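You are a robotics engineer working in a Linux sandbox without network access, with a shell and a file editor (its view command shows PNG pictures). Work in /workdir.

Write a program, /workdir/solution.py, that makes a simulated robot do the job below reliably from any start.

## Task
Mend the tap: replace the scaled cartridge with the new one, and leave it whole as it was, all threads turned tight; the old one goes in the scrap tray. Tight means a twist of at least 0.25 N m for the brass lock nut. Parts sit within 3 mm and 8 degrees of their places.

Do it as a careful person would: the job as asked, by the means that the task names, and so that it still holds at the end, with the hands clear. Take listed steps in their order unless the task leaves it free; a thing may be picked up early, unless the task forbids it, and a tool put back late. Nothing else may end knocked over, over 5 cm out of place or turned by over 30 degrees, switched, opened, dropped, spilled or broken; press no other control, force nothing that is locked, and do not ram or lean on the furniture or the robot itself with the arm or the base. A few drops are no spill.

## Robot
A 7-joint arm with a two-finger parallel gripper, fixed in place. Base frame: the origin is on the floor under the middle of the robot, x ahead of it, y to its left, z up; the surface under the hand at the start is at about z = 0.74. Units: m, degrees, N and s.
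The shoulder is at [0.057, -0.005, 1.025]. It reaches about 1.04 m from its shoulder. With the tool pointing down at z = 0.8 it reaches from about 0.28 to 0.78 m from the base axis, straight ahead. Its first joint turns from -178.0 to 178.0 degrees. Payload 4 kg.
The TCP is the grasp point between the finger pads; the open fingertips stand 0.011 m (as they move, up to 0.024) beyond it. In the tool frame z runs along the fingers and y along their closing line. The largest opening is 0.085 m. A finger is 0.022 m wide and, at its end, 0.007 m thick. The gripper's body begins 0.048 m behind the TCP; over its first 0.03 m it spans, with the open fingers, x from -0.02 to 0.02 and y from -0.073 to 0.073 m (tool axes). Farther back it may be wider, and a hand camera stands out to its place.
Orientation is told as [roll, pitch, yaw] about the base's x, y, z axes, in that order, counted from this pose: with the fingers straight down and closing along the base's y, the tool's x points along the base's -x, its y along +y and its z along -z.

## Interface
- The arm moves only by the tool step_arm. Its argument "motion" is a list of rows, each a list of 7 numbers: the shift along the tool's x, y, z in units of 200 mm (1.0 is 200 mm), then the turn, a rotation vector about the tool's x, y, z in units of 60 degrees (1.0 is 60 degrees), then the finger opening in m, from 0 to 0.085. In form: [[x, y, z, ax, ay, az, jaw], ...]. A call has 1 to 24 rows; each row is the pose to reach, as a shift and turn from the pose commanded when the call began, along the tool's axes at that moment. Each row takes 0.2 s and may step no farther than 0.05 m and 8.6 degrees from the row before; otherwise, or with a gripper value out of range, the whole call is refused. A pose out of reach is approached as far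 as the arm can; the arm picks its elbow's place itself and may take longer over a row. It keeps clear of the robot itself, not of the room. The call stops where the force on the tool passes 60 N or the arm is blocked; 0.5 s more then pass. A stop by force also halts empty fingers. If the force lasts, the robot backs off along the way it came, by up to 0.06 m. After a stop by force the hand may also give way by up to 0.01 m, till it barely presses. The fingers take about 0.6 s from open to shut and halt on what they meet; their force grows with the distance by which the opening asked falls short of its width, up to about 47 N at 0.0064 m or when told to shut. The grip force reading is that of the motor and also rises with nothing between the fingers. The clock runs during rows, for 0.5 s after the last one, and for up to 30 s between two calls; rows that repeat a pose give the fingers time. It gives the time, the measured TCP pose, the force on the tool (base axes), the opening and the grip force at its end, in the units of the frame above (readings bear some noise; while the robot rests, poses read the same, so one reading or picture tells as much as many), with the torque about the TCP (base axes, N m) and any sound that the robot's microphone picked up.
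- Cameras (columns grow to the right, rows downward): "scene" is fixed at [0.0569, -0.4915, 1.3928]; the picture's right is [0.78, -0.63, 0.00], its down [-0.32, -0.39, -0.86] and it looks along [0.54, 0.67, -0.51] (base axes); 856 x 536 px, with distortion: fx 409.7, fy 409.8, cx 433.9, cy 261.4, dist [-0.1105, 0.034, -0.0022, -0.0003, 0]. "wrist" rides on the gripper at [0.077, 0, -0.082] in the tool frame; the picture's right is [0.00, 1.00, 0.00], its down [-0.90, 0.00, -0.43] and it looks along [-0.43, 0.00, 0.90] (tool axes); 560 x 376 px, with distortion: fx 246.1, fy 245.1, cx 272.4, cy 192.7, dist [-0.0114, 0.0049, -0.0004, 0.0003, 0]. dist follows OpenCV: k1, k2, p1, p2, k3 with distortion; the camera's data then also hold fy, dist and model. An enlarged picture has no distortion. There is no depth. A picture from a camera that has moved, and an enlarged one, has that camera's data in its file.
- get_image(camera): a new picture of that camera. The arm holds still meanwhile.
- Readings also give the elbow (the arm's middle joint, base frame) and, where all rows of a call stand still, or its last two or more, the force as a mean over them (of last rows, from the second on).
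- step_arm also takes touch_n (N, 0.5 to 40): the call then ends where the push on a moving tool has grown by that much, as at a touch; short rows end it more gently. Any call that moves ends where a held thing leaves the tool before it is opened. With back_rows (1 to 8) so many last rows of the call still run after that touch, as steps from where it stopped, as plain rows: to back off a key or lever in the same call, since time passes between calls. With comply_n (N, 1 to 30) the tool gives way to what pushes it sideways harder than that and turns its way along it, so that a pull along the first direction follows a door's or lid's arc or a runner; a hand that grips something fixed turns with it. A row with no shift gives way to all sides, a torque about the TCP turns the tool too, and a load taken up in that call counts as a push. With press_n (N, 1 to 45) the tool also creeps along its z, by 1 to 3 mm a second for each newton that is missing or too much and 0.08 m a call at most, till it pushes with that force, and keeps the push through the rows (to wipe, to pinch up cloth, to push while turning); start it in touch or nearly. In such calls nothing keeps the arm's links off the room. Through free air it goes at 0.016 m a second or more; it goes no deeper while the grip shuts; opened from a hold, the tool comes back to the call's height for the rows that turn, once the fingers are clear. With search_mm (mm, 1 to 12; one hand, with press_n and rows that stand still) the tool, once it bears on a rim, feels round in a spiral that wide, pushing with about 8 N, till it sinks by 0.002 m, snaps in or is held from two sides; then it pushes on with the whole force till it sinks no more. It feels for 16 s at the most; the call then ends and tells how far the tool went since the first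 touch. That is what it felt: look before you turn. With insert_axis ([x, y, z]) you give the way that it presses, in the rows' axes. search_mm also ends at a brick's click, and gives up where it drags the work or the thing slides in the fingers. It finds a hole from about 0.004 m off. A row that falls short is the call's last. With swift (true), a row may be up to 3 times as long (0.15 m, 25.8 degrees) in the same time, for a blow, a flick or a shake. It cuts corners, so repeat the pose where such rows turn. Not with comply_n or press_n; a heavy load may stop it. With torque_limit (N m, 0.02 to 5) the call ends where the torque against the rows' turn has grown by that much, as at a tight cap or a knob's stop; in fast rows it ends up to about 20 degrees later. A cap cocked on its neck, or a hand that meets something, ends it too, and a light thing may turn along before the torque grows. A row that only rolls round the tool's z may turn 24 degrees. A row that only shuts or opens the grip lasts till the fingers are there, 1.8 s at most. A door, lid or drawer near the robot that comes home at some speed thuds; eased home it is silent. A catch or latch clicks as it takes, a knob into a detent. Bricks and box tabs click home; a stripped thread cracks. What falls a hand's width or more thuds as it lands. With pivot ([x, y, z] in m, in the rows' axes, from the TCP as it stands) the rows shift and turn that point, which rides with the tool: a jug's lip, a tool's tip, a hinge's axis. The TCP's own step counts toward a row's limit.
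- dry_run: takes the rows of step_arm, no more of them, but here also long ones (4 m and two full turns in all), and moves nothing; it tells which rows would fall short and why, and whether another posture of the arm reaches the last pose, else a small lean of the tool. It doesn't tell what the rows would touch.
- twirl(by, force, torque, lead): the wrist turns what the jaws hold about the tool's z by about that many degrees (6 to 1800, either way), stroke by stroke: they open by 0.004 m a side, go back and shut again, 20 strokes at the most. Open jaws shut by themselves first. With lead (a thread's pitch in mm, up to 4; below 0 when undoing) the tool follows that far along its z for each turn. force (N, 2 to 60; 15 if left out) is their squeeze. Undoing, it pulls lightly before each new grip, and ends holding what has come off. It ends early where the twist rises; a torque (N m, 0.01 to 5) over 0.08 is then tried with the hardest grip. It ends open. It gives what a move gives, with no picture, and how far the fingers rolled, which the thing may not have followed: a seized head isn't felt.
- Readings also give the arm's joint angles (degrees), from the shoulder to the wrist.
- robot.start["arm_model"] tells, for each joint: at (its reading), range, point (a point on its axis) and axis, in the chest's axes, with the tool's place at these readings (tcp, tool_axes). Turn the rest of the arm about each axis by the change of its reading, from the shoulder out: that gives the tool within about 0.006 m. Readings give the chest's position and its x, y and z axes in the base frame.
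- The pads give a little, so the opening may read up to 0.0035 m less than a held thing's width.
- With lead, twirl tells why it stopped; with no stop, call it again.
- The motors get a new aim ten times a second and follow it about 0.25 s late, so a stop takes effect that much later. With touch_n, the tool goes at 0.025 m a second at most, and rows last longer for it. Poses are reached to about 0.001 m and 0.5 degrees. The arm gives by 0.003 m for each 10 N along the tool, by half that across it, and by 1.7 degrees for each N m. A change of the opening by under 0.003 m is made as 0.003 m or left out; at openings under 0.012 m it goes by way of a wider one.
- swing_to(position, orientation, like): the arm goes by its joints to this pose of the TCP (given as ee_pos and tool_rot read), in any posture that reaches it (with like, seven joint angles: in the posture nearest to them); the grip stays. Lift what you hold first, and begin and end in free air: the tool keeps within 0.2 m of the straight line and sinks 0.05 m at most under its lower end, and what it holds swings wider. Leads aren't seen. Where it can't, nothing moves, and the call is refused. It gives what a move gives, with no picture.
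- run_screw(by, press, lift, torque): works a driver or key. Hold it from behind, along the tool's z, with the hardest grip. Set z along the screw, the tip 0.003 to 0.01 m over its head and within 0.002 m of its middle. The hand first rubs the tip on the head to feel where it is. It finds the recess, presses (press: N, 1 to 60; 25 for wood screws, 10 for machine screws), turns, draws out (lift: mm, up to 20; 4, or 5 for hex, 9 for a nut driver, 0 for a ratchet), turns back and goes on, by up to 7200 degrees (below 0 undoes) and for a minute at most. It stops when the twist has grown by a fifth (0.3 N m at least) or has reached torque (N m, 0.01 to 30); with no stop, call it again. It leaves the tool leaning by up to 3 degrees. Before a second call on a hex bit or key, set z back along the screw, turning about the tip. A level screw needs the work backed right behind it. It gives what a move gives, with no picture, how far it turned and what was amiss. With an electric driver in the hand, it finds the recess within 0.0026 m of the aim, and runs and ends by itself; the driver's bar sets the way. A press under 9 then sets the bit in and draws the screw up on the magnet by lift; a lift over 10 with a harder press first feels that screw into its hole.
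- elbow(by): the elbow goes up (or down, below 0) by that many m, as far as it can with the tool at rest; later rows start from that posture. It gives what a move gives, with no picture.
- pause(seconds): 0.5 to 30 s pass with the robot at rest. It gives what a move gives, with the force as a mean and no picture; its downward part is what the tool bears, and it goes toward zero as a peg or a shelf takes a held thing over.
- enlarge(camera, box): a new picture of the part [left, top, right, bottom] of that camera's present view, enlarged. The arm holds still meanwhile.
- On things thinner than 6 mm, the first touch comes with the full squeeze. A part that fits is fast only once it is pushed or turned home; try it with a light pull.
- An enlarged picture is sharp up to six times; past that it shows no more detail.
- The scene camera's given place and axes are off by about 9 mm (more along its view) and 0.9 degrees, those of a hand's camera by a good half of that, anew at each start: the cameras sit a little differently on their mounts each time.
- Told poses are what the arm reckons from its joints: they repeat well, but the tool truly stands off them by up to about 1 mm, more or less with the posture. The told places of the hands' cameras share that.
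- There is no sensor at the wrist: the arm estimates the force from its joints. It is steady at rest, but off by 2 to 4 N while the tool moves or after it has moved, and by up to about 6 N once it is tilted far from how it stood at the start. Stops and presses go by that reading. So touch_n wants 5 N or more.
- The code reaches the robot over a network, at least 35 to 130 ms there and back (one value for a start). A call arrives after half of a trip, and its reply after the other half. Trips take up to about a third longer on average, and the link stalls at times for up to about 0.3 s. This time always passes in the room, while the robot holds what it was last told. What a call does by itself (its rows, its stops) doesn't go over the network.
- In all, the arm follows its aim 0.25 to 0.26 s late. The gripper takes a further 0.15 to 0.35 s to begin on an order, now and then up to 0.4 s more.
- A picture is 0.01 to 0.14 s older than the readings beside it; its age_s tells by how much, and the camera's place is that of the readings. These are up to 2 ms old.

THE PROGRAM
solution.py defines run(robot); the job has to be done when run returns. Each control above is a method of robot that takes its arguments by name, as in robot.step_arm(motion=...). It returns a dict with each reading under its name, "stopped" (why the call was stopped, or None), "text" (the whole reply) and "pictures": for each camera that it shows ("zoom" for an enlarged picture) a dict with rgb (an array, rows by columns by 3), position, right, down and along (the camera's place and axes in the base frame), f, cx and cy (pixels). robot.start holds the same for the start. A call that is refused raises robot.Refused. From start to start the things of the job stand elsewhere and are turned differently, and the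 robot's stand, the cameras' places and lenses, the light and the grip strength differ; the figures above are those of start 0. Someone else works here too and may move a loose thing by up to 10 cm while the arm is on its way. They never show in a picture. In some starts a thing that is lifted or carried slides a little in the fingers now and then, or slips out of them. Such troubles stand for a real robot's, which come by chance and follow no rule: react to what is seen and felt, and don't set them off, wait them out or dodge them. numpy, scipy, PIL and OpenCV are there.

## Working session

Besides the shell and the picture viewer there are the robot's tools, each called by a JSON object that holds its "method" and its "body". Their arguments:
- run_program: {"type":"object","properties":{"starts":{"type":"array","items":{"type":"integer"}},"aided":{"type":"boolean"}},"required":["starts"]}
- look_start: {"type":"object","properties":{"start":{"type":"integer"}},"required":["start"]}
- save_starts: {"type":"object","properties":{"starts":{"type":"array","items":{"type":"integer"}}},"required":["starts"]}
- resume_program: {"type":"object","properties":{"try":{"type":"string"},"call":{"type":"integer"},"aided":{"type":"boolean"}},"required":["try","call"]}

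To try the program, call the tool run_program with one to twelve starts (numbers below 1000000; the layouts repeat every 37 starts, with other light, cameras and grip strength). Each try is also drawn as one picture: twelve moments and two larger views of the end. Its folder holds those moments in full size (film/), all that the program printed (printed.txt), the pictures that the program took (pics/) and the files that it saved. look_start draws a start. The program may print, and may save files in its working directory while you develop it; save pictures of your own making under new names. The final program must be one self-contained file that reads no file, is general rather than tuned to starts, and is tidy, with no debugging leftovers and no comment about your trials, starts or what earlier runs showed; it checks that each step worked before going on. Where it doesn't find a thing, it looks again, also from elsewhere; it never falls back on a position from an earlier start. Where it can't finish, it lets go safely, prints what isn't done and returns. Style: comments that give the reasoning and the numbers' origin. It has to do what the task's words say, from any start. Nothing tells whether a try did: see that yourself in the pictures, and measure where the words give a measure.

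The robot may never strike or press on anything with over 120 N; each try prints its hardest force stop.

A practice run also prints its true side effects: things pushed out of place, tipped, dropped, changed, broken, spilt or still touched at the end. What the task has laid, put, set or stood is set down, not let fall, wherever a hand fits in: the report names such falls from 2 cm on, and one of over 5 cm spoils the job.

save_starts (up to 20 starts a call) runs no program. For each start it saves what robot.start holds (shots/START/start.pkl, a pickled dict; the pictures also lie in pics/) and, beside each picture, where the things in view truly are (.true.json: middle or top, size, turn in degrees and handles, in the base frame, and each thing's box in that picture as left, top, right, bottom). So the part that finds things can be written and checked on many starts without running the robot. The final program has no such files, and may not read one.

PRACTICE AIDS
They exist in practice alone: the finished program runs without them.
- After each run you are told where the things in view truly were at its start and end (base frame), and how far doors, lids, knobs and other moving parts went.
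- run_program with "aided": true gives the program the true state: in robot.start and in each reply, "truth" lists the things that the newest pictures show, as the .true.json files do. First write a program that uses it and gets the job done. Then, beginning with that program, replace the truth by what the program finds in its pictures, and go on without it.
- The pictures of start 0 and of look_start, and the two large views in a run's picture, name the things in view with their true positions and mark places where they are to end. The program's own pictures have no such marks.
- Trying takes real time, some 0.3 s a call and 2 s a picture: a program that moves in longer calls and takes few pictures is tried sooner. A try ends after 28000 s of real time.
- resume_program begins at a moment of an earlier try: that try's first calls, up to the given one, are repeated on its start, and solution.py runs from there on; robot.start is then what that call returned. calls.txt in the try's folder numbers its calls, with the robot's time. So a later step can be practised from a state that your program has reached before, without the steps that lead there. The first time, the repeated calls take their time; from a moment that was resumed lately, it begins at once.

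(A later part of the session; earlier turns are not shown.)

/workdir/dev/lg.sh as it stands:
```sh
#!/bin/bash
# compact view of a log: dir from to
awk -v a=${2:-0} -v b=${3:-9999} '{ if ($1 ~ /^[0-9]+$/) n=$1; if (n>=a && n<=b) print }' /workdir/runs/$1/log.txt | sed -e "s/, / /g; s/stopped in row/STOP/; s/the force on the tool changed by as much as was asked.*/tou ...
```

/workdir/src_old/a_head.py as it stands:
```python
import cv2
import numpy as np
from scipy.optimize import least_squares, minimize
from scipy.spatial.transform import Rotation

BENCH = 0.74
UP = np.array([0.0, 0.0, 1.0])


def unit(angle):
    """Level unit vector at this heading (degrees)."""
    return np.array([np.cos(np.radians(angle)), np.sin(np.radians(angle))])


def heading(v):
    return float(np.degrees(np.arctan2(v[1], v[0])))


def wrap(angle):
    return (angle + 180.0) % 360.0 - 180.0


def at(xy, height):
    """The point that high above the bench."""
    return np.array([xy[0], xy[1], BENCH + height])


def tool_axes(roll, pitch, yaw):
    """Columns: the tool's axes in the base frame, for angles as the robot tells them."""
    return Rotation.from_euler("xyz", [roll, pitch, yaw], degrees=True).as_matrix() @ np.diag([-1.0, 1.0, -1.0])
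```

```bash
cd /workdir; dev/lg.sh 029_start125 0 112 110 | grep -v -e ' dry ' | awk '/^[0-9]/{print $1,$2,$5,$6,$7,$8,$9,$10; next}{print}' | head -90
```

```text
1 survey [500.9 -213.7 400.2] [-0.1 0.1 64.1]
3 survey [501.0 -213.7 400.1] [0.2 18.1 154.2]
5 survey [534.9 120.5 400.4] [0.3 18.0 -165.8]
7 survey [260.1 -446.8 399.8] [0 18.3 114.1]
9 survey [346.7 397.8 399.7] [0.1 17.9 -125.9]
11 survey [30.5 17.5 399.7] [-0.1 18.1 104.3]
12 survey [117.6 -76.8 399.5] [0 17.9 146.5]
13 survey [-73.6 -471.2 399.4] [0.2 18.0 74.2]
14 unwind [-73.5 -471.6 399.8] [0.2 18.0 74.2]
>>> Setback: the tap is nowhere to be seen.
16 rise [-73.4 -471.5 450.6] [0.2 18.0 74.2]
17 survey [-73.5 -472.1 400.0] [-0.1 0.1 164.3]
19 survey [-73.7 -471.4 400.3] [-0.1 17.9 74.3]
21 survey [261.2 -446.4 401.3] [0 17.9 114.4]
23 survey [-345.4 -275.6 398.9] [0 17.9 34.4]
   fit WHOLE_TAP 0.29 [-26.7 -730.8 0] [0 0 -90.4] 2310
25 survey [-175.7 -429.9 399.8] [-0.1 14.8 61.0]
27 survey [2.7 -486.7 399.8] [-0.3 28.2 83.1]
29 survey [189.0 -473.2 400.8] [-0.2 15.1 105.2]
31 hover [-25.5 -654.2 269.5] [-0.1 0.1 89.7]
   fit WHOLE_TAP 0.11 [0.8 -743.3 0] [0 0 -92.0] 2266
>>> Setback: the tap doesn't look as it should.
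34 rise [-22.9 -634.4 319.3] [-0.1 0.1 89.7]
35 survey [-3.3 -485.7 400.0] [0.2 0.2 172.6]
37 survey [-2.8 -485.7 400.2] [-0.2 18.1 82.4]
39 survey [324.3 -413.7 401.1] [-0.2 18.1 122.5]
41 survey [-301.1 -331.2 399.3] [-0.1 17.8 42.6]
43 survey [528.0 -146.9 400.9] [0.2 18.2 162.3]
45 survey [67.9 33.0 401.1] [0 17.8 32.5]
46 survey [63.7 42.8 401.1] [0.2 17.8 55.0]
>>> Setback: out of reach.
47 rise [56.7 -36.2 427.7] [0.3 17.7 -137.1]
48 rise [51.0 -105.1 450.8] [-0.1 17.8 54.4]
49 survey [16.1 -488.5 400.8] [-0.2 0 -5.1]
51 survey [15.9 -488.3 401.5] [0 18.2 84.7]
53 survey [340.1 -402.3 401.4] [0.1 18.4 124.7]
   fit WHOLE_TAP 0.18 [283.7 -749.7 0] [0 0 -89.9] 3743
55 survey [-287.9 -346.0 400.0] [-0.3 17.8 44.7]
56 unwind [-286.5 -346.8 400.4] [-0.1 17.8 44.8]
58 survey [532.8 -123.1 396.2] [0.1 17.9 165.3]
59 unwind [533.0 -126.0 399.6] [-0.2 18.1 164.8]
61 survey [65.7 31.8 400.9] [-0.3 18.1 35.0]
62 survey [61.5 40.7 401.1] [-0.2 18.1 56.5]
>>> Setback: out of reach.
63 rise [58.2 -38.0 428.1] [-0.4 17.8 -135.6]
64 rise [56.5 -107.7 451.2] [-0.1 18.1 56.3]
65 survey [41.5 -489.9 400.1] [-0.3 0.1 -2.2]
67 survey [41.7 -489.6 400.5] [0.1 18.1 88.0]
69 survey [361.1 -386.8 399.2] [0.2 17.9 127.9]
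   fit WHOLE_TAP 0.19 [296.2 -749.6 0] [0 0 89.4] 3671
71 survey [-269.5 -363.2 401.0] [0 18.2 47.8]
72 unwind [-268.2 -363.5 399.7] [-0.2 18.1 47.6]
74 survey [538.0 -99.7 399.3] [-0.3 17.8 167.9]
75 unwind [539.2 -102.6 400.2] [-0.1 18.1 167.6]
77 survey [63.4 31.3 400.9] [0 18.0 37.9]
78 survey [59.1 38.9 400.9] [0 18.0 55.9]
>>> Setback: out of reach.
79 rise [61.5 -39.3 428.1] [0.2 18.1 -136.3]
80 rise [63.1 -107.4 451.4] [-0.1 18.1 55.9]
81 survey [70.7 -490.0 400.8] [-0.1 0.1 1.1]
83 survey [70.7 -490.5 401.5] [0.2 18.1 91.2]
85 survey [383.3 -368.3 400.1] [0.3 18.1 131.1]
87 survey [-246.7 -382.4 401.3] [-0.2 18.2 51.0]
88 unwind [-245.9 -382.7 400.0] [-0.2 17.9 51.1]
90 survey [543.6 -71.8 397.1] [-0.1 17.8 171.5]
92 survey [60.9 34.8 399.3] [0 18.2 41.6]
93 survey [56.3 41.6 399.3] [0.2 18.2 59.2]
>>> Setback: out of reach.
94 rise [63.1 -37.9 426.1] [0.2 18.3 -132.9]
95 rise [69.1 -107.9 449.2] [0 18.1 58.7]
96 survey [100.5 -488.4 398.3] [0.1 0 4.9]
98 survey [100.8 -488.5 398.8] [-0.1 17.9 94.9]
   fit WHOLE_TAP 0.22 [223.0 -773.7 0] [0 0 -89.9] 2915
100 survey [405.7 -347.2 399.0] [-0.2 17.8 134.8]
   fit WHOLE_TAP 0.38 [600.0 -1.4 0] [0 0 180.0] 2524
102 survey [513.2 -186.3 399.5] [0 14.9 157.5]
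104 survey [549.8 -2.8 400.1] [-0.1 27.8 179.7]
106 survey [515.6 180.9 400.4] [0 15.1 -158.3]
108 hover [523.1 -2.7 268.7] [0.1 0 179.6]
   fit WHOLE_TAP 0.59 [599.7 -0.3 0] [0 0 179.7] 2028
   fit TRAY 0.59 [491.0 196.9 0] [0 0 111.3] 1423
   fit TRAY 0.46 [491.3 198.2 0] [0 0 112.7] 1663
=== done survey True tap [599.7 -0.3 0]
   leaflet ([786.3 -275.0 0] [0 0 168.9]) cam [-3.3 -0.4 -10.0] [0.4 0.4 -0.3] new [ 0.40590193 -0.13073602]
111 grip_on_tap [599.7 -2.4 207.3] [0.1 0 179.7]
112 reach_down [599.8 -2.0 164.7] [0.1 0 179.7]
```

View /workdir/pics/a.png

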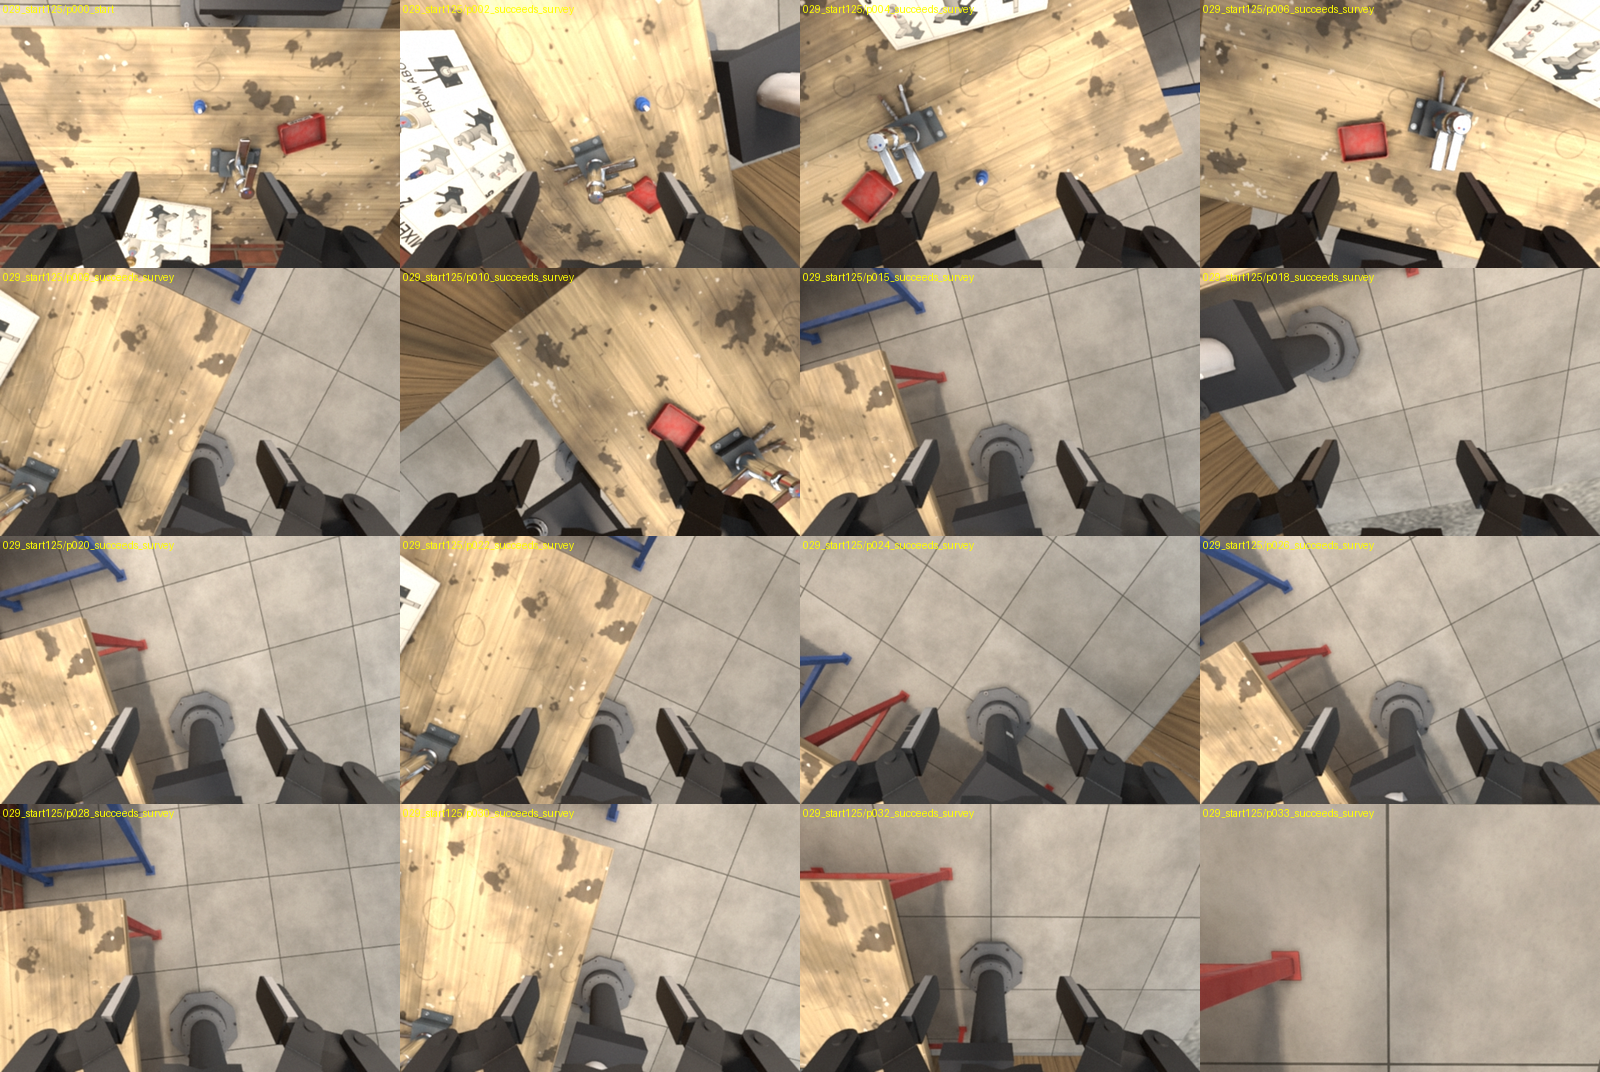

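```bash
cd /workdir && wc -l src/* && cat src/0_doc.txt src/a_head.py src/b_things.py
```

```text
    9 src/0_doc.txt
  141 src/a_head.py
  105 src/b_things.py
  117 src/c_view.py
  103 src/d_fit.py
   50 src/e_camera.py
   41 src/f_colour.py
  120 src/g_arm.py
  353 src/h_bench.py
  622 src/i_job.py
 1661 total
"""Changes the cartridge of a mixer tap.

The lever, the shroud and the lock nut come off and are set on the bench, the scaled cartridge goes into the scrap
tray, and the new cartridge, nut, shroud and lever go on in that order.

Things are found by laying their outlines over the hand camera's pictures, and fitted by touch. A loose part is looked
at anew before each grasp, and a held one before it is used. One that has slipped out of the fingers is searched for
and turned the right way up. Lengths are in m, angles in degrees and forces in N, unless a comment says otherwise.
"""
import contextlib
import itertools
import re
from collections import namedtuple

import cv2
import numpy as np
from scipy.optimize import least_squares
from scipy.spatial import ConvexHull
from scipy.spatial.transform import Rotation

BENCH = 0.74
UP = np.array([0.0, 0.0, 1.0])
MM = 0.001


# ---------------------------------------------------------------------------------------------------- geometry

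def unit(angle):
    """Level unit vector at this heading (degrees)."""
    return np.array([np.cos(np.radians(angle)), np.sin(np.radians(angle))])


def heading(v):
    return float(np.degrees(np.arctan2(v[1], v[0])))


def wrap(angle, period=360.0):
    return (angle + period / 2) % period - period / 2


def at(xy, height):
    """The point that high above the bench."""
    return np.array([xy[0], xy[1], BENCH + height])


def frame(pos=(0, 0, 0), yaw=0.0, pitch=0.0, roll=0.0):
    """A pose as a 4 x 4 matrix. A tool's frame has z up the fingers and x away from the camera, so that its
    angles are those that the robot tells; a part's frame sits in the middle of its foot, with x to its arm or lug."""
    pose = np.eye(4)
    pose[:3, :3] = Rotation.from_euler("xyz", [roll, pitch, yaw], degrees=True).as_matrix()
    pose[:3, 3] = pos
    return pose


def moved(pose, points):
    return np.asarray(points, float) @ pose[:3, :3].T + pose[:3, 3]


def shifted(pose, by):
    return frame(by) @ pose


def spun(pose, about, yaw):
    """The pose, turned about the upright line through a point."""
    return frame(about, yaw) @ shifted(pose, -about)


def tilt_of(pose):
    return float(np.degrees(np.arccos(np.clip(pose[2, 2], -1, 1))))


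def drum(*profile, sides=32):
    """Corners of a turned solid, from (radius, height) pairs."""
    angles = np.linspace(0, 2 * np.pi, sides, endpoint=False)
    return np.concatenate([np.c_[r * np.cos(angles), r * np.sin(angles), np.full(sides, z)] for r, z in profile])


def block(xs, ys, zs):
    return np.array(list(itertools.product(xs, ys, zs)), float)


def lattice(xs, ys, zs):
    """Points at most 14 mm apart that fill a box."""
    return block(*(np.linspace(low, high, 2 + int(abs(high - low) / 14)) for low, high in (xs, ys, zs)))


def ring(radius, z, x=0, y=0):
    return drum((radius, z), sides=32 if radius > 6 else 12) + [x, y, 0]


class Shape:
    """A thing made of convex solids, with level polygons drawn on it that show from above or below. Given in mm."""

    def __init__(self, solids, above=(), below=(), spacing=1.5):
        self.solids = [corners * MM for corners in solids]
        self.corners = np.concatenate(self.solids)
        self.planes, edges = [], []
        for corners in solids:
            hull = ConvexHull(corners)
            self.planes.append(np.unique(np.round(hull.equations, 5), axis=0) * [1, 1, 1, MM])
            for face, others in enumerate(hull.neighbors):
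                for k, other in enumerate(others):
                    left, right = hull.equations[[face, other], :3]
                    if other > face and left @ right < 0.9999:
                        edges.append((*corners[np.delete(hull.simplices[face], k)], left, right, left @ right < 0.87))
        for facing, marks in ((UP, above), (-UP, below)):
            edges += [(a, b, facing, facing, True) for mark in marks for a, b in zip(mark, np.roll(mark, 1, axis=0))]
        samples = []
        for a, b, left, right, sharp in edges:
            length = np.linalg.norm(b - a)
            count = max(1, round(length / spacing))
            samples += [np.r_[(a + (b - a) * (i + 0.5) / count) * MM, (b - a) / length, left, right, sharp, length / count]
                        for i in range(count)]
        self.samples = np.array(samples)
        self.filling = self.samples[::max(1, len(samples) // 300), :3]

    def outline(self, pose, eye):
        """Points on the creases and contours seen from the eye, their directions, and the mm that each stands for."""
        eye = moved(np.linalg.inv(pose), eye)
        rays = eye - self.samples[:, :3]
        left, right = (rays * self.samples[:, 6:9]).sum(axis=1) > 0, (rays * self.samples[:, 9:12]).sum(axis=1) > 0
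        seen = self.samples[(left != right) | (left & (self.samples[:, 12] > 0))]
        for planes in self.planes:
            # A ray is blocked if it is inside all of a solid's planes at once; 0.5 mm keeps a solid off its own edges.
            near = seen[:, :3] @ planes[:, :3].T + planes[:, 3] + 0.5 * MM
            far = planes[:, :3] @ eye + planes[:, 3] + 0.5 * MM
            cross = near / (near - far + 1e-12)
            enters = np.where(far < near, cross, 0.0).max(axis=1)
            leaves = np.where(far >= near, cross, 1.0).min(axis=1)
            seen = seen[enters >= leaves]
        return moved(pose, seen[:, :3]), seen[:, 3:6] @ pose[:3, :3].T, seen[:, 13]

    def middle(self, pose):
        corners = moved(pose, self.corners)
        return (corners.min(axis=0) + corners.max(axis=0)) / 2

    def lowest(self, pose):
        corners = moved(pose, self.corners)
        return corners[corners[:, 2].argmin()]

    def resting(self, pose, level=0.0):
        """The pose, raised or lowered till the thing just touches the level that high above the bench."""
        return shifted(pose, (BENCH + level - self.lowest(pose)[2]) * UP)

    def gap(self, pose, points):
        """How far each point stays off the thing, at least."""
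        local = moved(np.linalg.inv(pose), points)
        return np.min([(local @ planes[:, :3].T + planes[:, 3]).max(axis=-1) for planes in self.planes], axis=0)


# ---------------------------------------------------------------------------------------------------- the things
# All sizes are in mm, measured by laying these outlines over enlarged pictures and by feeling with the fingers.

def bar(start, end, width, thick):
    """A bar whose top face runs from start to end, (x, y, z) each, mostly along x."""
    return np.concatenate([block([0], (-width / 2, width / 2), (-thick, 0)) + point for point in (start, end)])


LEVER_SOLIDS = [drum((21, 0), (21, 21.5), (18.3, 26)), bar((12, 0, 21.5), (96, 0, 30.5), 19.5, 8)]
LEVER = Shape(LEVER_SOLIDS, [ring(2.6, 27.3, 8, y) for y in (4.8, -4.8)], [block((-4.6, 4.6), (-4.6, 4.6), [0])[[0, 1, 3, 2]]])
SHROUD = Shape([drum((27.5, 0), (27.5, 22.3), (27, 24.6), (25.7, 26.9), (23.4, 29), (20.4, 30.8), (16.6, 32.4))],
               [ring(13.3, 32.4)], [ring(25.5, 0)])
NUT = Shape([drum((23.2, 0), (23.2, 17.3))], [ring(13, 17.3)], [ring(20.7, 0)])
CARTRIDGE = Shape([drum((17.3, 0), (17.3, 36)), drum((12, 36), (12, 51)), block((-4.3, 4.3), (-4.3, 4.3), (51, 70.5)),
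                   block((16.5, 20.6), (-4, 4), (27, 34))])

# The tap's frame lies on the bench under its axis, with x to the spout: plate, deck, body, spout and two hoses.
TAP_SOLIDS = [block((-50, 50), (-85, 85), (0, 2.5)), block((-50, 50), (-55, 55), (2.5, 26.5)), drum((27.5, 26.5), (27.5, 105)),
              bar((20, 0, 68), (121, 0, 86), 31, 16), bar((-50, 19.5, 8), (-137, 33, 8), 10, 8), bar((-50, -19.5, 8), (-137, -33, 8), 10, 8)]
BOLTS = [ring(9, 5.5, x, y) for x in (-32, 32) for y in (-71, 71)]
TAP = Shape(TAP_SOLIDS + [drum((21, 105), (21, 122))], BOLTS)
WHOLE_TAP = Shape(TAP_SOLIDS + [drum((27.5, 105), (27.5, 123), (21, 137))] + [s + [0, 0, 141] for s in LEVER_SOLIDS], BOLTS)

TRAY = Shape([block((-65, 65), (side * 47, side * 50), (0, 30)) for side in (1, -1)]
             + [block((side * 62, side * 65), (-50, 50), (0, 30)) for side in (1, -1)])
TRAY_FLOOR, DECK = 0.004, 0.0265

# The leaflet leans back from its lower edge, which runs along y; the room behind it counts as taken.
LEAFLET = Shape([np.concatenate([block((-195, 0), (-215, 215), [0]), block((-195, -132), (-215, 215), [268])])], spacing=50)

PADS = Shape([block((-11, 11), (side * 42.5, side * 49.5), (-10.7, 26.8)) for side in (1, -1)])

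# A place to grip, in m. width: between the pads; span: what they must open round; x: its place along the part's x;
# low, high: the stretch of the part's z that the fingertips may reach; axial: the pads lie on the part's ends.
Handle = namedtuple("Handle", "width span x low high axial", defaults=[False])
HUB = Handle(0.042, 0.042, 0, 0.0032, 0.0235)
ARM, TIP = Handle(0.022, 0.022, 0.037, 0.008, 0.025), Handle(0.022, 0.022, 0.08, 0.013, 0.028)
NECK, BODY = Handle(0.024, 0.036, 0, 0.039, 0.07), Handle(0.0346, 0.041, 0, 0.003, 0.03)
SKIRT, KNURL = Handle(0.055, 0.055, 0, 0.0034, 0.021), Handle(0.048, 0.048, 0, 0.0026, 0.0147)


def ends(length, x=0.0):
    """The handle from end to end of a part that lies on its side. A ring is taken above its axis, where it has a rim."""
    return Handle(length, length + 0.004, x, length / 2 - 0.011, length / 2 + 0.011, True)


# A way to lie. The lever also rests on its tip and on its side. A shroud that has fallen may jam in the bench's top
# at any tilt, about 23 mm deep or on its side deeper still, and creep along there.
Rest = namedtuple("Rest", "pitch roll sunk", defaults=(0, 0, 0.0))
JAMMED = [Rest(pitch, sunk=0.023) for pitch in (55, 80, 108, 136, 160, 180)] + [Rest(90, sunk=0.03), Rest(90, sunk=0.0425)]

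# seat: its foot's height on the tap; entry: the height at which its foot is clear of the tap; handles: the one for
# the work first, the axial one last; tipping: from this tilt it safely falls back onto its foot (some 15 degrees short
# of the balance).
Part = namedtuple("Part", "shape seat entry handles rests tipping")
OLD, NEW, ROUND = "old cartridge", "new cartridge", ("shroud", "nut")
PARTS = {
    "lever": Part(LEVER, 0.141, 0.156, [HUB, ARM, TIP, ends(0.026)],
                  [Rest(), Rest(17), Rest(-2, 180), Rest(6.7, 90), Rest(6.7, -90)], 0),
    "shroud": Part(SHROUD, 0.105, 0.156, [SKIRT, ends(0.0315, -0.012)], [Rest(), Rest(90), Rest(180, sunk=0.002)] + JAMMED, 35),
    "nut": Part(NUT, 0.108, 0.156, [KNURL, ends(0.0173, -0.008)], [Rest(), Rest(90), Rest(180)], 45),
    OLD: Part(CARTRIDGE, 0.085, 0.122, [NECK, BODY, ends(0.0705)], [Rest(), Rest(-90)], 15),
}
PARTS[NEW] = PARTS[OLD]

# The nut's thread: three turns of 1.5 mm. The task's 0.25 N m plus the 0.2 N m by which the torque reading may err.
THREAD, PITCH, TIGHT = 1080.0, 0.0015, 0.45


def jammed(name, pose):
    return PARTS[name].shape.lowest(pose)[2] < BENCH - 0.01


def perched(name, pose):
    return PARTS[name].shape.middle(pose)[2] > BENCH + 0.07


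def reach_of_tips(opening):
    """How far the fingertips stand beyond the TCP: 11 mm open, 24 mm shut, on the arc of the finger links."""
    return 0.024 - 0.013 * (opening / 0.085) ** 2


def hand_points(opening):
    """Points that fill the fingers, knuckles, palm, camera and wrist, in the tool's frame."""
    opening = min(opening, 0.085)
    pad, tip = opening / MM / 2, reach_of_tips(opening) / MM
    half = np.concatenate([lattice((-11, 11), (pad, pad + 7), (-tip, 37 - tip)), lattice((-14, 14), (pad + 7, pad + 24), (30 - tip, 48)),
                           lattice((-22, 22), (0, 64 + pad / 4), (48, 78)), lattice((-100, -55), (0, 26), (68, 110)),
                           lattice((-92, -50), (0, 48), (150, 195))])
    wrist = drum(*((45 + z / 30, z) for z in range(80, 360, 20)), sides=16)
    return np.concatenate([half, half * [1, -1, 1], wrist]) * MM


def grasp(handle, pose, yaw, pitch):
    """The tool's pose to hold a part. The point of the pads that is 11 mm from their tip and from either side lies
    on the handle's axis, as deep as their corners may go, and they stay 2 mm above the bench."""
    tool = frame((0, 0, 0), yaw, pitch)
    along = tool[:3, 2] @ pose[:3, 2]
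    corner = 0.011 * (abs(along) + np.sqrt(max(0.0, 1 - along ** 2)))
    height = handle.low + corner if along > -0.1 else handle.high - corner
    tool = shifted(tool, moved(pose, (handle.x, 0, height)) + tool[:3, 2] * (reach_of_tips(handle.width) - 0.011))
    tips = moved(tool, block((-0.011, 0.011), [0], [-reach_of_tips(handle.width)]))
    return shifted(tool, max(0.0, BENCH + 0.002 - tips[:, 2].min()) * UP)
```

```bash
cd /workdir && cat src/c_view.py src/d_fit.py src/e_camera.py src/f_colour.py
```

```text
# ---------------------------------------------------------------------------------------------------- pictures

class Grid:
    """A square patch of a level plane: rows run along the base's x, columns along its y."""

    def __init__(self, centre, half, cell):
        self.cell = cell
        self.size = 2 * int(round(half / cell)) + 1
        self.corner = np.array(centre[:2], float) - cell * (self.size // 2)
        self.xy = self.place(np.stack(np.indices((self.size, self.size)), axis=-1))

    def place(self, row_col):
        return self.corner + self.cell * np.asarray(row_col, float)

    def cells(self, xy):
        return tuple(np.clip(np.rint((np.asarray(xy) - self.corner) / self.cell).astype(int), 0, self.size - 1).T)

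    def blobs(self, mask, least):
        """The places of the cells of each patch of at least that many square mm, the largest first."""
        count, labels, stats, _ = cv2.connectedComponentsWithStats(mask.astype(np.uint8))
        areas = stats[:, cv2.CC_STAT_AREA] * (self.cell / MM) ** 2
        return [self.xy[labels == k] for k in np.argsort(-areas) if k > 0 and areas[k] >= least]


def disc(size):
    return cv2.getStructuringElement(cv2.MORPH_ELLIPSE, (size, size))


def tool_frame(reading):
    roll, pitch, yaw = reading["tool_rot"]
    return frame(reading["ee_pos"], yaw, pitch, roll)


def camera_frame(picture):
    pose = frame(picture["position"])
    pose[:3, :3] = Rotation.from_matrix(np.column_stack([picture[k] for k in ("right", "down", "along")])).as_matrix()
    return pose


class View:
    """A picture of the hand camera."""

    def __init__(self, picture, camera, opening):
        self.picture, self.rgb, self.camera, self.opening = picture, picture["rgb"], camera, opening
        self.told = camera_frame(picture)
        self.tool = self.told @ np.linalg.inv(camera.in_tool)
        self.focal = np.array([picture["f"], picture.get("fy", picture["f"])])
        self.centre = np.array([picture["cx"], picture["cy"]])
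        self.dist = np.array(picture.get("dist", np.zeros(5)), float)
        self.found_edges = None

    def pose(self):
        return self.told @ self.camera.error

    def eye(self):
        return self.pose()[:3, 3]

    def project(self, points):
        pose = self.pose()
        local = (np.asarray(points, float) - pose[:3, 3]) @ pose[:3, :3]
        depth = np.maximum(local[..., 2], 1e-3)
        x, y = np.clip(local[..., 0] / depth, -3, 3), np.clip(local[..., 1] / depth, -3, 3)
        k1, k2, p1, p2, k3 = self.dist
        r2 = x * x + y * y
        gain = 1 + r2 * (k1 + r2 * (k2 + r2 * k3))
        bent = np.stack([x * gain + 2 * p1 * x * y + p2 * (r2 + 2 * x * x),
                         y * gain + 2 * p2 * x * y + p1 * (r2 + 2 * y * y)], axis=-1)
        return self.centre + self.focal * bent

    def on_level(self, pixels, height=0.0):
        """Where these pixels' rays meet the level that high above the bench."""
        matrix = np.array([[self.focal[0], 0, self.centre[0]], [0, self.focal[1], self.centre[1]], [0, 0, 1]])
        flat = cv2.undistortPoints(np.asarray(pixels, float).reshape(-1, 1, 2), matrix, self.dist).reshape(-1, 2)
        pose = self.pose()
        rays = np.c_[flat, np.ones(len(flat))] @ pose[:3, :3].T
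        return pose[:2, 3] + rays[:, :2] * ((BENCH + height - pose[2, 3]) / rays[:, 2:])

    def flat(self, image, grid, height=0.0):
        """The image, as it lies on the level that high above the bench."""
        pixels = self.project(np.dstack([grid.xy, np.full(grid.xy.shape[:2], BENCH + height)])).astype(np.float32)
        return cv2.remap(image, pixels[..., 0], pixels[..., 1], cv2.INTER_LINEAR)

    def covered(self, shape, pose):
        """Mask of the pixels that a thing covers."""
        mask = np.zeros(self.rgb.shape[:2], np.uint8)
        for corners in shape.solids:
            cv2.fillConvexPoly(mask, cv2.convexHull(self.project(moved(pose, corners)).astype(np.int32)), 1)
        return mask

    def clear(self, spare=0.007):
        """Mask of the pixels that the hand does not hide, from boxes round its pads, knuckles and palm."""
        mask = np.ones(self.rgb.shape[:2], np.uint8)
        if self.opening is None:
            return mask
        pad, tip, wide = self.opening / 2, reach_of_tips(self.opening) + spare, 0.011 + spare
        for side in (1, -1):
            for x, ys, zs in ((wide, (pad - spare, pad + 0.018 + spare), (-tip, 0.025)),
                              (wide + 0.009, (pad + 0.002 - 2 * spare, 0.08), (0.008, 0.05)), (0.02, (0.0, 0.08), (0.047, 0.06))):
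                corners = moved(self.tool, block((-x, x), side * np.array(ys), zs))
                cv2.fillConvexPoly(mask, cv2.convexHull(self.project(corners).astype(np.int32)), 0)
        return mask

    def edges(self):
        """Per pixel a complex number: its size (0 to 1) tells of a crisp edge, its angle is twice that of the edge's
        normal. Stains, grain and shadows are soft, so the slope at 3 px is taken off the slope at 1 px."""
        if self.found_edges is None:
            tone, slopes = np.sqrt(self.rgb.astype(np.float32) + 8), []
            for sigma in (1.0, 3.0):
                soft = cv2.GaussianBlur(tone, (0, 0), sigma)
                slopes.append(((cv2.Sobel(soft, -1, 1, 0) + 1j * cv2.Sobel(soft, -1, 0, 1)) ** 2).sum(axis=2))
            fine, coarse = np.sqrt(np.abs(slopes))
            crisp, clear = np.maximum(fine - coarse, 0), self.clear(0.002)
            size = crisp / (crisp + 1.5 * np.median(fine) + 0.05) * clear
            self.found_edges = (size * slopes[0] / (fine ** 2 + 1e-9)).astype(np.complex64), clear, crisp
        return self.found_edges


# ---------------------------------------------------------------------------------------------------- fitting shapes

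LEVEL, FREE = [0, 1, 5], [0, 1, 2, 3, 4, 5]  # the motions, as refine() numbers them, of a thing on the bench and of any


def sample(image, pixels):
    pixels = pixels.astype(np.float32).reshape(len(pixels), -1, 2)
    if np.iscomplexobj(image):
        return sample(image.real, pixels) + 1j * sample(image.imag, pixels)
    return cv2.remap(np.ascontiguousarray(image), pixels[..., 0], pixels[..., 1], cv2.INTER_LINEAR)


def drawn(view, shape, pose):
    """The shape's outline in a view, where the hand doesn't hide it: points, pixels, normals and lengths in mm."""
    points, ways, lengths = shape.outline(pose, view.eye())
    pixels = view.project(points)
    along = view.project(points + ways * MM) - pixels
    size = np.linalg.norm(along, axis=1) + 1e-9
    lengths = lengths * size * np.linalg.norm(points - view.eye(), axis=1) / (view.focal[0] * MM)
    keep = (sample(view.edges()[1], pixels)[:, 0] > 0) & (points[:, 2] > BENCH - MM)
    return points[keep], pixels[keep], ((along[:, 1] - 1j * along[:, 0]) / size)[keep], lengths[keep]


def across(view, pixels, normals, offsets):
    """How well the picture's edges agree with the outline, at these offsets (px) along its normals."""
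    spots = pixels[:, None] + offsets[None, :, None] * np.stack([normals.real, normals.imag], axis=1)[:, None]
    found = sample(view.edges()[0], spots) * np.conj(normals ** 2)[:, None]
    return np.maximum(found.real - np.abs(found.imag), 0), spots


def scan(view, shape, poses, reach, cell=0.0016):
    """Slides each pose over the level square within reach; gives the best place for each, the best first."""
    blur = cell * view.focal[0] / np.linalg.norm(poses[0][:3, 3] - view.eye())
    edges = view.edges()[0]
    soft = np.pad(cv2.GaussianBlur(edges.real.copy(), (0, 0), 0.7 * blur) + 1j * cv2.GaussianBlur(edges.imag.copy(), (0, 0), 0.7 * blur), 1)
    shifts = Grid((0, 0), reach, cell).xy.reshape(-1, 2).astype(np.float32)
    found = []
    for pose in poses:
        points, pixels, normals, lengths = drawn(view, shape, pose)
        if len(points) < 20:
            continue
        some = slice(None, None, 1 + len(points) // 130)
        points, pixels, weights = points[some], pixels[some], (np.conj(normals ** 2) * lengths)[some] * some.step
        # Each point slides at its own rate, which keeps the perspective right.
        rates = np.stack([view.project(points + step) - view.project(points - step) for step in np.eye(3)[:2] * 0.01], axis=-1)
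        spots = (pixels[..., None].astype(np.float32) + 1.5 + (rates / 0.02).astype(np.float32) @ shifts.T).astype(np.int32)
        scores = (weights.astype(np.complex64) @ soft[spots[:, 1].clip(0, len(soft) - 1), spots[:, 0].clip(0, soft.shape[1] - 1)]).real
        found.append((scores.max() / np.sqrt(lengths.sum()), shifted(pose, np.r_[shifts[scores.argmax()], 0])))
    return [pose for _, pose in sorted(found, key=lambda f: -f[0])]


def refine(views, shape, pose, free, axes=np.eye(3), reaches=(4, 3, 2, 1.2, 0.8, 0.6)):
    """Pulls the outline onto the nearest edges, sought within a shrinking reach (mm). 'free' numbers the motions
    allowed: 0 to 2 are shifts along the axes, 3 to 5 turns about them."""
    for reach in reaches:
        rows, gaps = [], []
        for view in views:
            points, pixels, normals, lengths = drawn(view, shape, pose)
            if len(points) < 10:
                continue
            scale = MM * view.focal[0] / np.linalg.norm(pose[:3, 3] - view.eye())
            offsets = np.linspace(-1, 1, 25) * max(reach * scale, 2.0)
            agree, spots = across(view, pixels, normals, offsets)
            best = (agree * np.sqrt(sample(view.edges()[2], spots)) * np.exp(-(offsets / offsets[-1]) ** 2)).argmax(axis=1)
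            weight = np.sqrt(lengths) * agree[np.arange(len(best)), best] / scale
            motions = [a * MM for a in axes.T] + [np.cross(a, points - pose[:3, 3]) * np.radians(1) for a in axes.T]
            rates = [((view.project(points + motions[k]) - pixels) @ [1, 1j] * np.conj(normals)).real for k in free]
            rows.append(np.column_stack(rates) * weight[:, None])
            gaps.append(offsets[best] * weight)
        if not rows:
            break
        rows, gaps, step = np.concatenate(rows), np.concatenate(gaps), np.zeros(6)
        for _ in range(3):
            trust = rows / (1 + ((gaps - rows @ step[free]) / (0.4 * reach)) ** 2)[:, None]
            step[free] = np.linalg.solve(trust.T @ rows + 0.02 * np.eye(len(free)), trust.T @ gaps)
        pose = shifted(pose, axes @ step[:3] * MM)
        pose[:3, :3] = Rotation.from_rotvec(axes @ step[3:], degrees=True).as_matrix() @ pose[:3, :3]
    return pose


def match(views, shape, pose):
    """The share of the outline that lies within 0.4 mm of an edge, and the outline's length in mm."""
    hit = whole = 0.0
    for view in views:
        _, pixels, normals, lengths = drawn(view, shape, pose)
        if len(pixels):
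            scale = MM * view.focal[0] / np.linalg.norm(pose[:3, 3] - view.eye())
            hit += lengths @ across(view, pixels, normals, np.linspace(-1, 1, 5) * max(0.4 * scale, 0.7))[0].max(axis=1)
            whole += lengths.sum()
    return hit / max(whole, 60.0), whole


def best_fit(view, shape, families, reach, cell=0.0016, tries=4, free=LEVEL):
    """Of the best few poses of each family, slid on their level and refined, the one that explains most edges and is
    contradicted least. Gives the pose, its matched share (chance gives 0.15) and its outline's length."""
    fits = [(None, 0.0, 0.0)]
    for poses in families:
        for pose in scan(view, shape, poses, reach, cell)[:tries]:
            pose = refine([view], shape, pose, free)
            fits.append((pose, *match([view], shape, pose)))
    return max(fits, key=lambda fit: fit[1] ** 2 * fit[2])


class Camera:
    """The hand camera sits a little off its told place. Only with the right error do all views agree about the
    bench's stains and grain, and do the open pads show where they are."""

    def __init__(self, start):
        self.in_tool = np.linalg.inv(tool_frame(start)) @ camera_frame(start["pictures"]["wrist"])
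        self.error = np.eye(4)
        self.seen, self.pairs = [], []

    def add(self, view, wood):
        eye = view.eye()
        grid = Grid(eye, min(0.5, 1.3 * (eye[2] - BENCH)), 0.0012)
        grey = cv2.cvtColor(view.flat(view.rgb, grid), cv2.COLOR_RGB2GRAY)
        mask = cv2.morphologyEx(view.flat(wood, grid), cv2.MORPH_CLOSE, np.ones((15, 15), np.uint8))
        mask = cv2.erode(mask * view.flat(view.clear(), grid), np.ones((15, 15), np.uint8))
        keys, words = cv2.SIFT_create(1500, contrastThreshold=0.012).detectAndCompute(grey, mask)
        if len(keys) < 10:
            return
        # OpenCV's SIFT tells places a quarter pixel too far down and right.
        spots = grid.place(np.array([k.pt[::-1] for k in keys]) - 0.25)
        pixels = view.project(np.c_[spots, np.full(len(spots), BENCH)])
        for other, other_pixels, other_words in self.seen:
            near = np.linalg.norm(spots[:, None] - other.on_level(other_pixels)[None], axis=2) < 0.05
            found = cv2.BFMatcher().knnMatch(words, other_words, k=2, mask=near.astype(np.uint8))
            good = np.array([(m[0].queryIdx, m[0].trainIdx) for m in found
                             if len(m) == 2 and m[0].distance < 0.7 * m[1].distance])
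            if len(good) >= 8:
                self.pairs.append((view, pixels[good[:, 0]], other, other_pixels[good[:, 1]]))
        self.seen.append((view, pixels, words))

    def solve(self):
        """Matches are good to about 0.8 mm; the told place to about 6 mm and 0.6 degrees."""
        def misfit(error, pads=None):
            self.error = frame(error[3:] * 0.006 if pads is None else (0, 0, 0), *error[:3] * 0.6)
            if pads is not None:
                self.error[:3, 3] = np.linalg.inv(self.in_tool)[:3, 3] - self.error[:3, :3] @ pads
            return np.concatenate([(a.on_level(pa) - b.on_level(pb)).ravel() / 0.0008 for a, pa, b, pb in self.pairs] + [error])

        rough = least_squares(misfit, np.zeros(6), loss="soft_l1", f_scale=2.0, bounds=(-3, 3)).x
        misfit(rough)
        # The bench leaves the camera's shift unsure by 2 mm. The pads pin it, and the bench then tells the turn alone.
        pads = []
        for view, _, _ in self.seen:
            bare = View(view.picture, self, None)
            pose = refine([bare], PADS, view.tool, [0, 1], view.pose()[:3, :3], reaches=(4, 3, 2, 1, 1))
            pads.append(moved(np.linalg.inv(view.pose()), pose[:3, 3]))
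        pads = np.median(pads, axis=0)
        misfit(least_squares(misfit, rough[:3], loss="cauchy", bounds=(-3.5, 3.5), args=(pads,)).x, pads)


# ---------------------------------------------------------------------------------------------------- colours

def tints(rgb):
    """log(R / G), log(B / G) and log(G). Shade changes only the last, a colour cast only shifts the first two."""
    red, green, blue = np.log(cv2.GaussianBlur(rgb.astype(np.float32), (0, 0), 1.0) + 6).transpose(2, 0, 1)
    return np.dstack([red - green, blue - green, green])


class Colours:
    """Tells colours by how they differ from the bench's wood, which lies under the hand at the start."""

    def __init__(self, view):
        grid = Grid(view.tool[:3, 3], 0.25, 0.004)
        near = view.flat(tints(view.rgb), grid)[view.flat(view.clear(), grid) > 0]
        # Floor, robot and paper are greyer than the wood, stains and shadows darker.
        near = near[near[:, 1] <= np.median(near[:, 1])]
        self.wood = np.median(near[near[:, 2] >= np.median(near[:, 2])], axis=0)

    def masks(self, view):
        red, blue, light = (tints(view.rgb) - self.wood).transpose(2, 0, 1)
        clear = view.clear() > 0
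        wood = (np.abs(red) < 0.13) & (np.abs(blue) < 0.17) & clear
        light = light - (np.median(light[wood]) if wood.any() else 0.0)
        found = {"wood": wood, "red": red > 0.55, "blue": (red < -0.27) & (blue - red > 0.85), "brass": blue < -0.3,
                 "dark": (red < -0.13) & (blue > 0.24) & (light < -0.3), "paper": (blue > 0.15) & (red < 0) & (light > -0.1)}
        return {name: (mask & clear).astype(np.uint8) for name, mask in found.items()}

    def patches(self, view, colour, least, height):
        """Patches of a colour that have the bench's wood round them, unlike bricks, floor and the leaflet's drawings."""
        masks, grid = self.masks(view), Grid(view.eye(), 0.7, 0.002)
        wood, seen = view.flat(masks["wood"], grid, height), view.flat(view.clear(), grid, height)
        mask = cv2.morphologyEx(view.flat(masks[colour], grid, height), cv2.MORPH_CLOSE, np.ones((5, 5), np.uint8))
        found = []
        for cells in grid.blobs(mask, least):
            inside = cv2.fillConvexPoly(np.zeros_like(mask), cv2.convexHull(np.column_stack(grid.cells(cells)[::-1]).astype(np.int32)), 1)
            around = (cv2.dilate(inside, np.ones((31, 31), np.uint8)) > inside) & (seen > 0)
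            if np.ptp(cells, axis=0).max() < 0.3 and wood[around].sum() > 0.4 * around.sum():
                found.append(cells)
        return found
```

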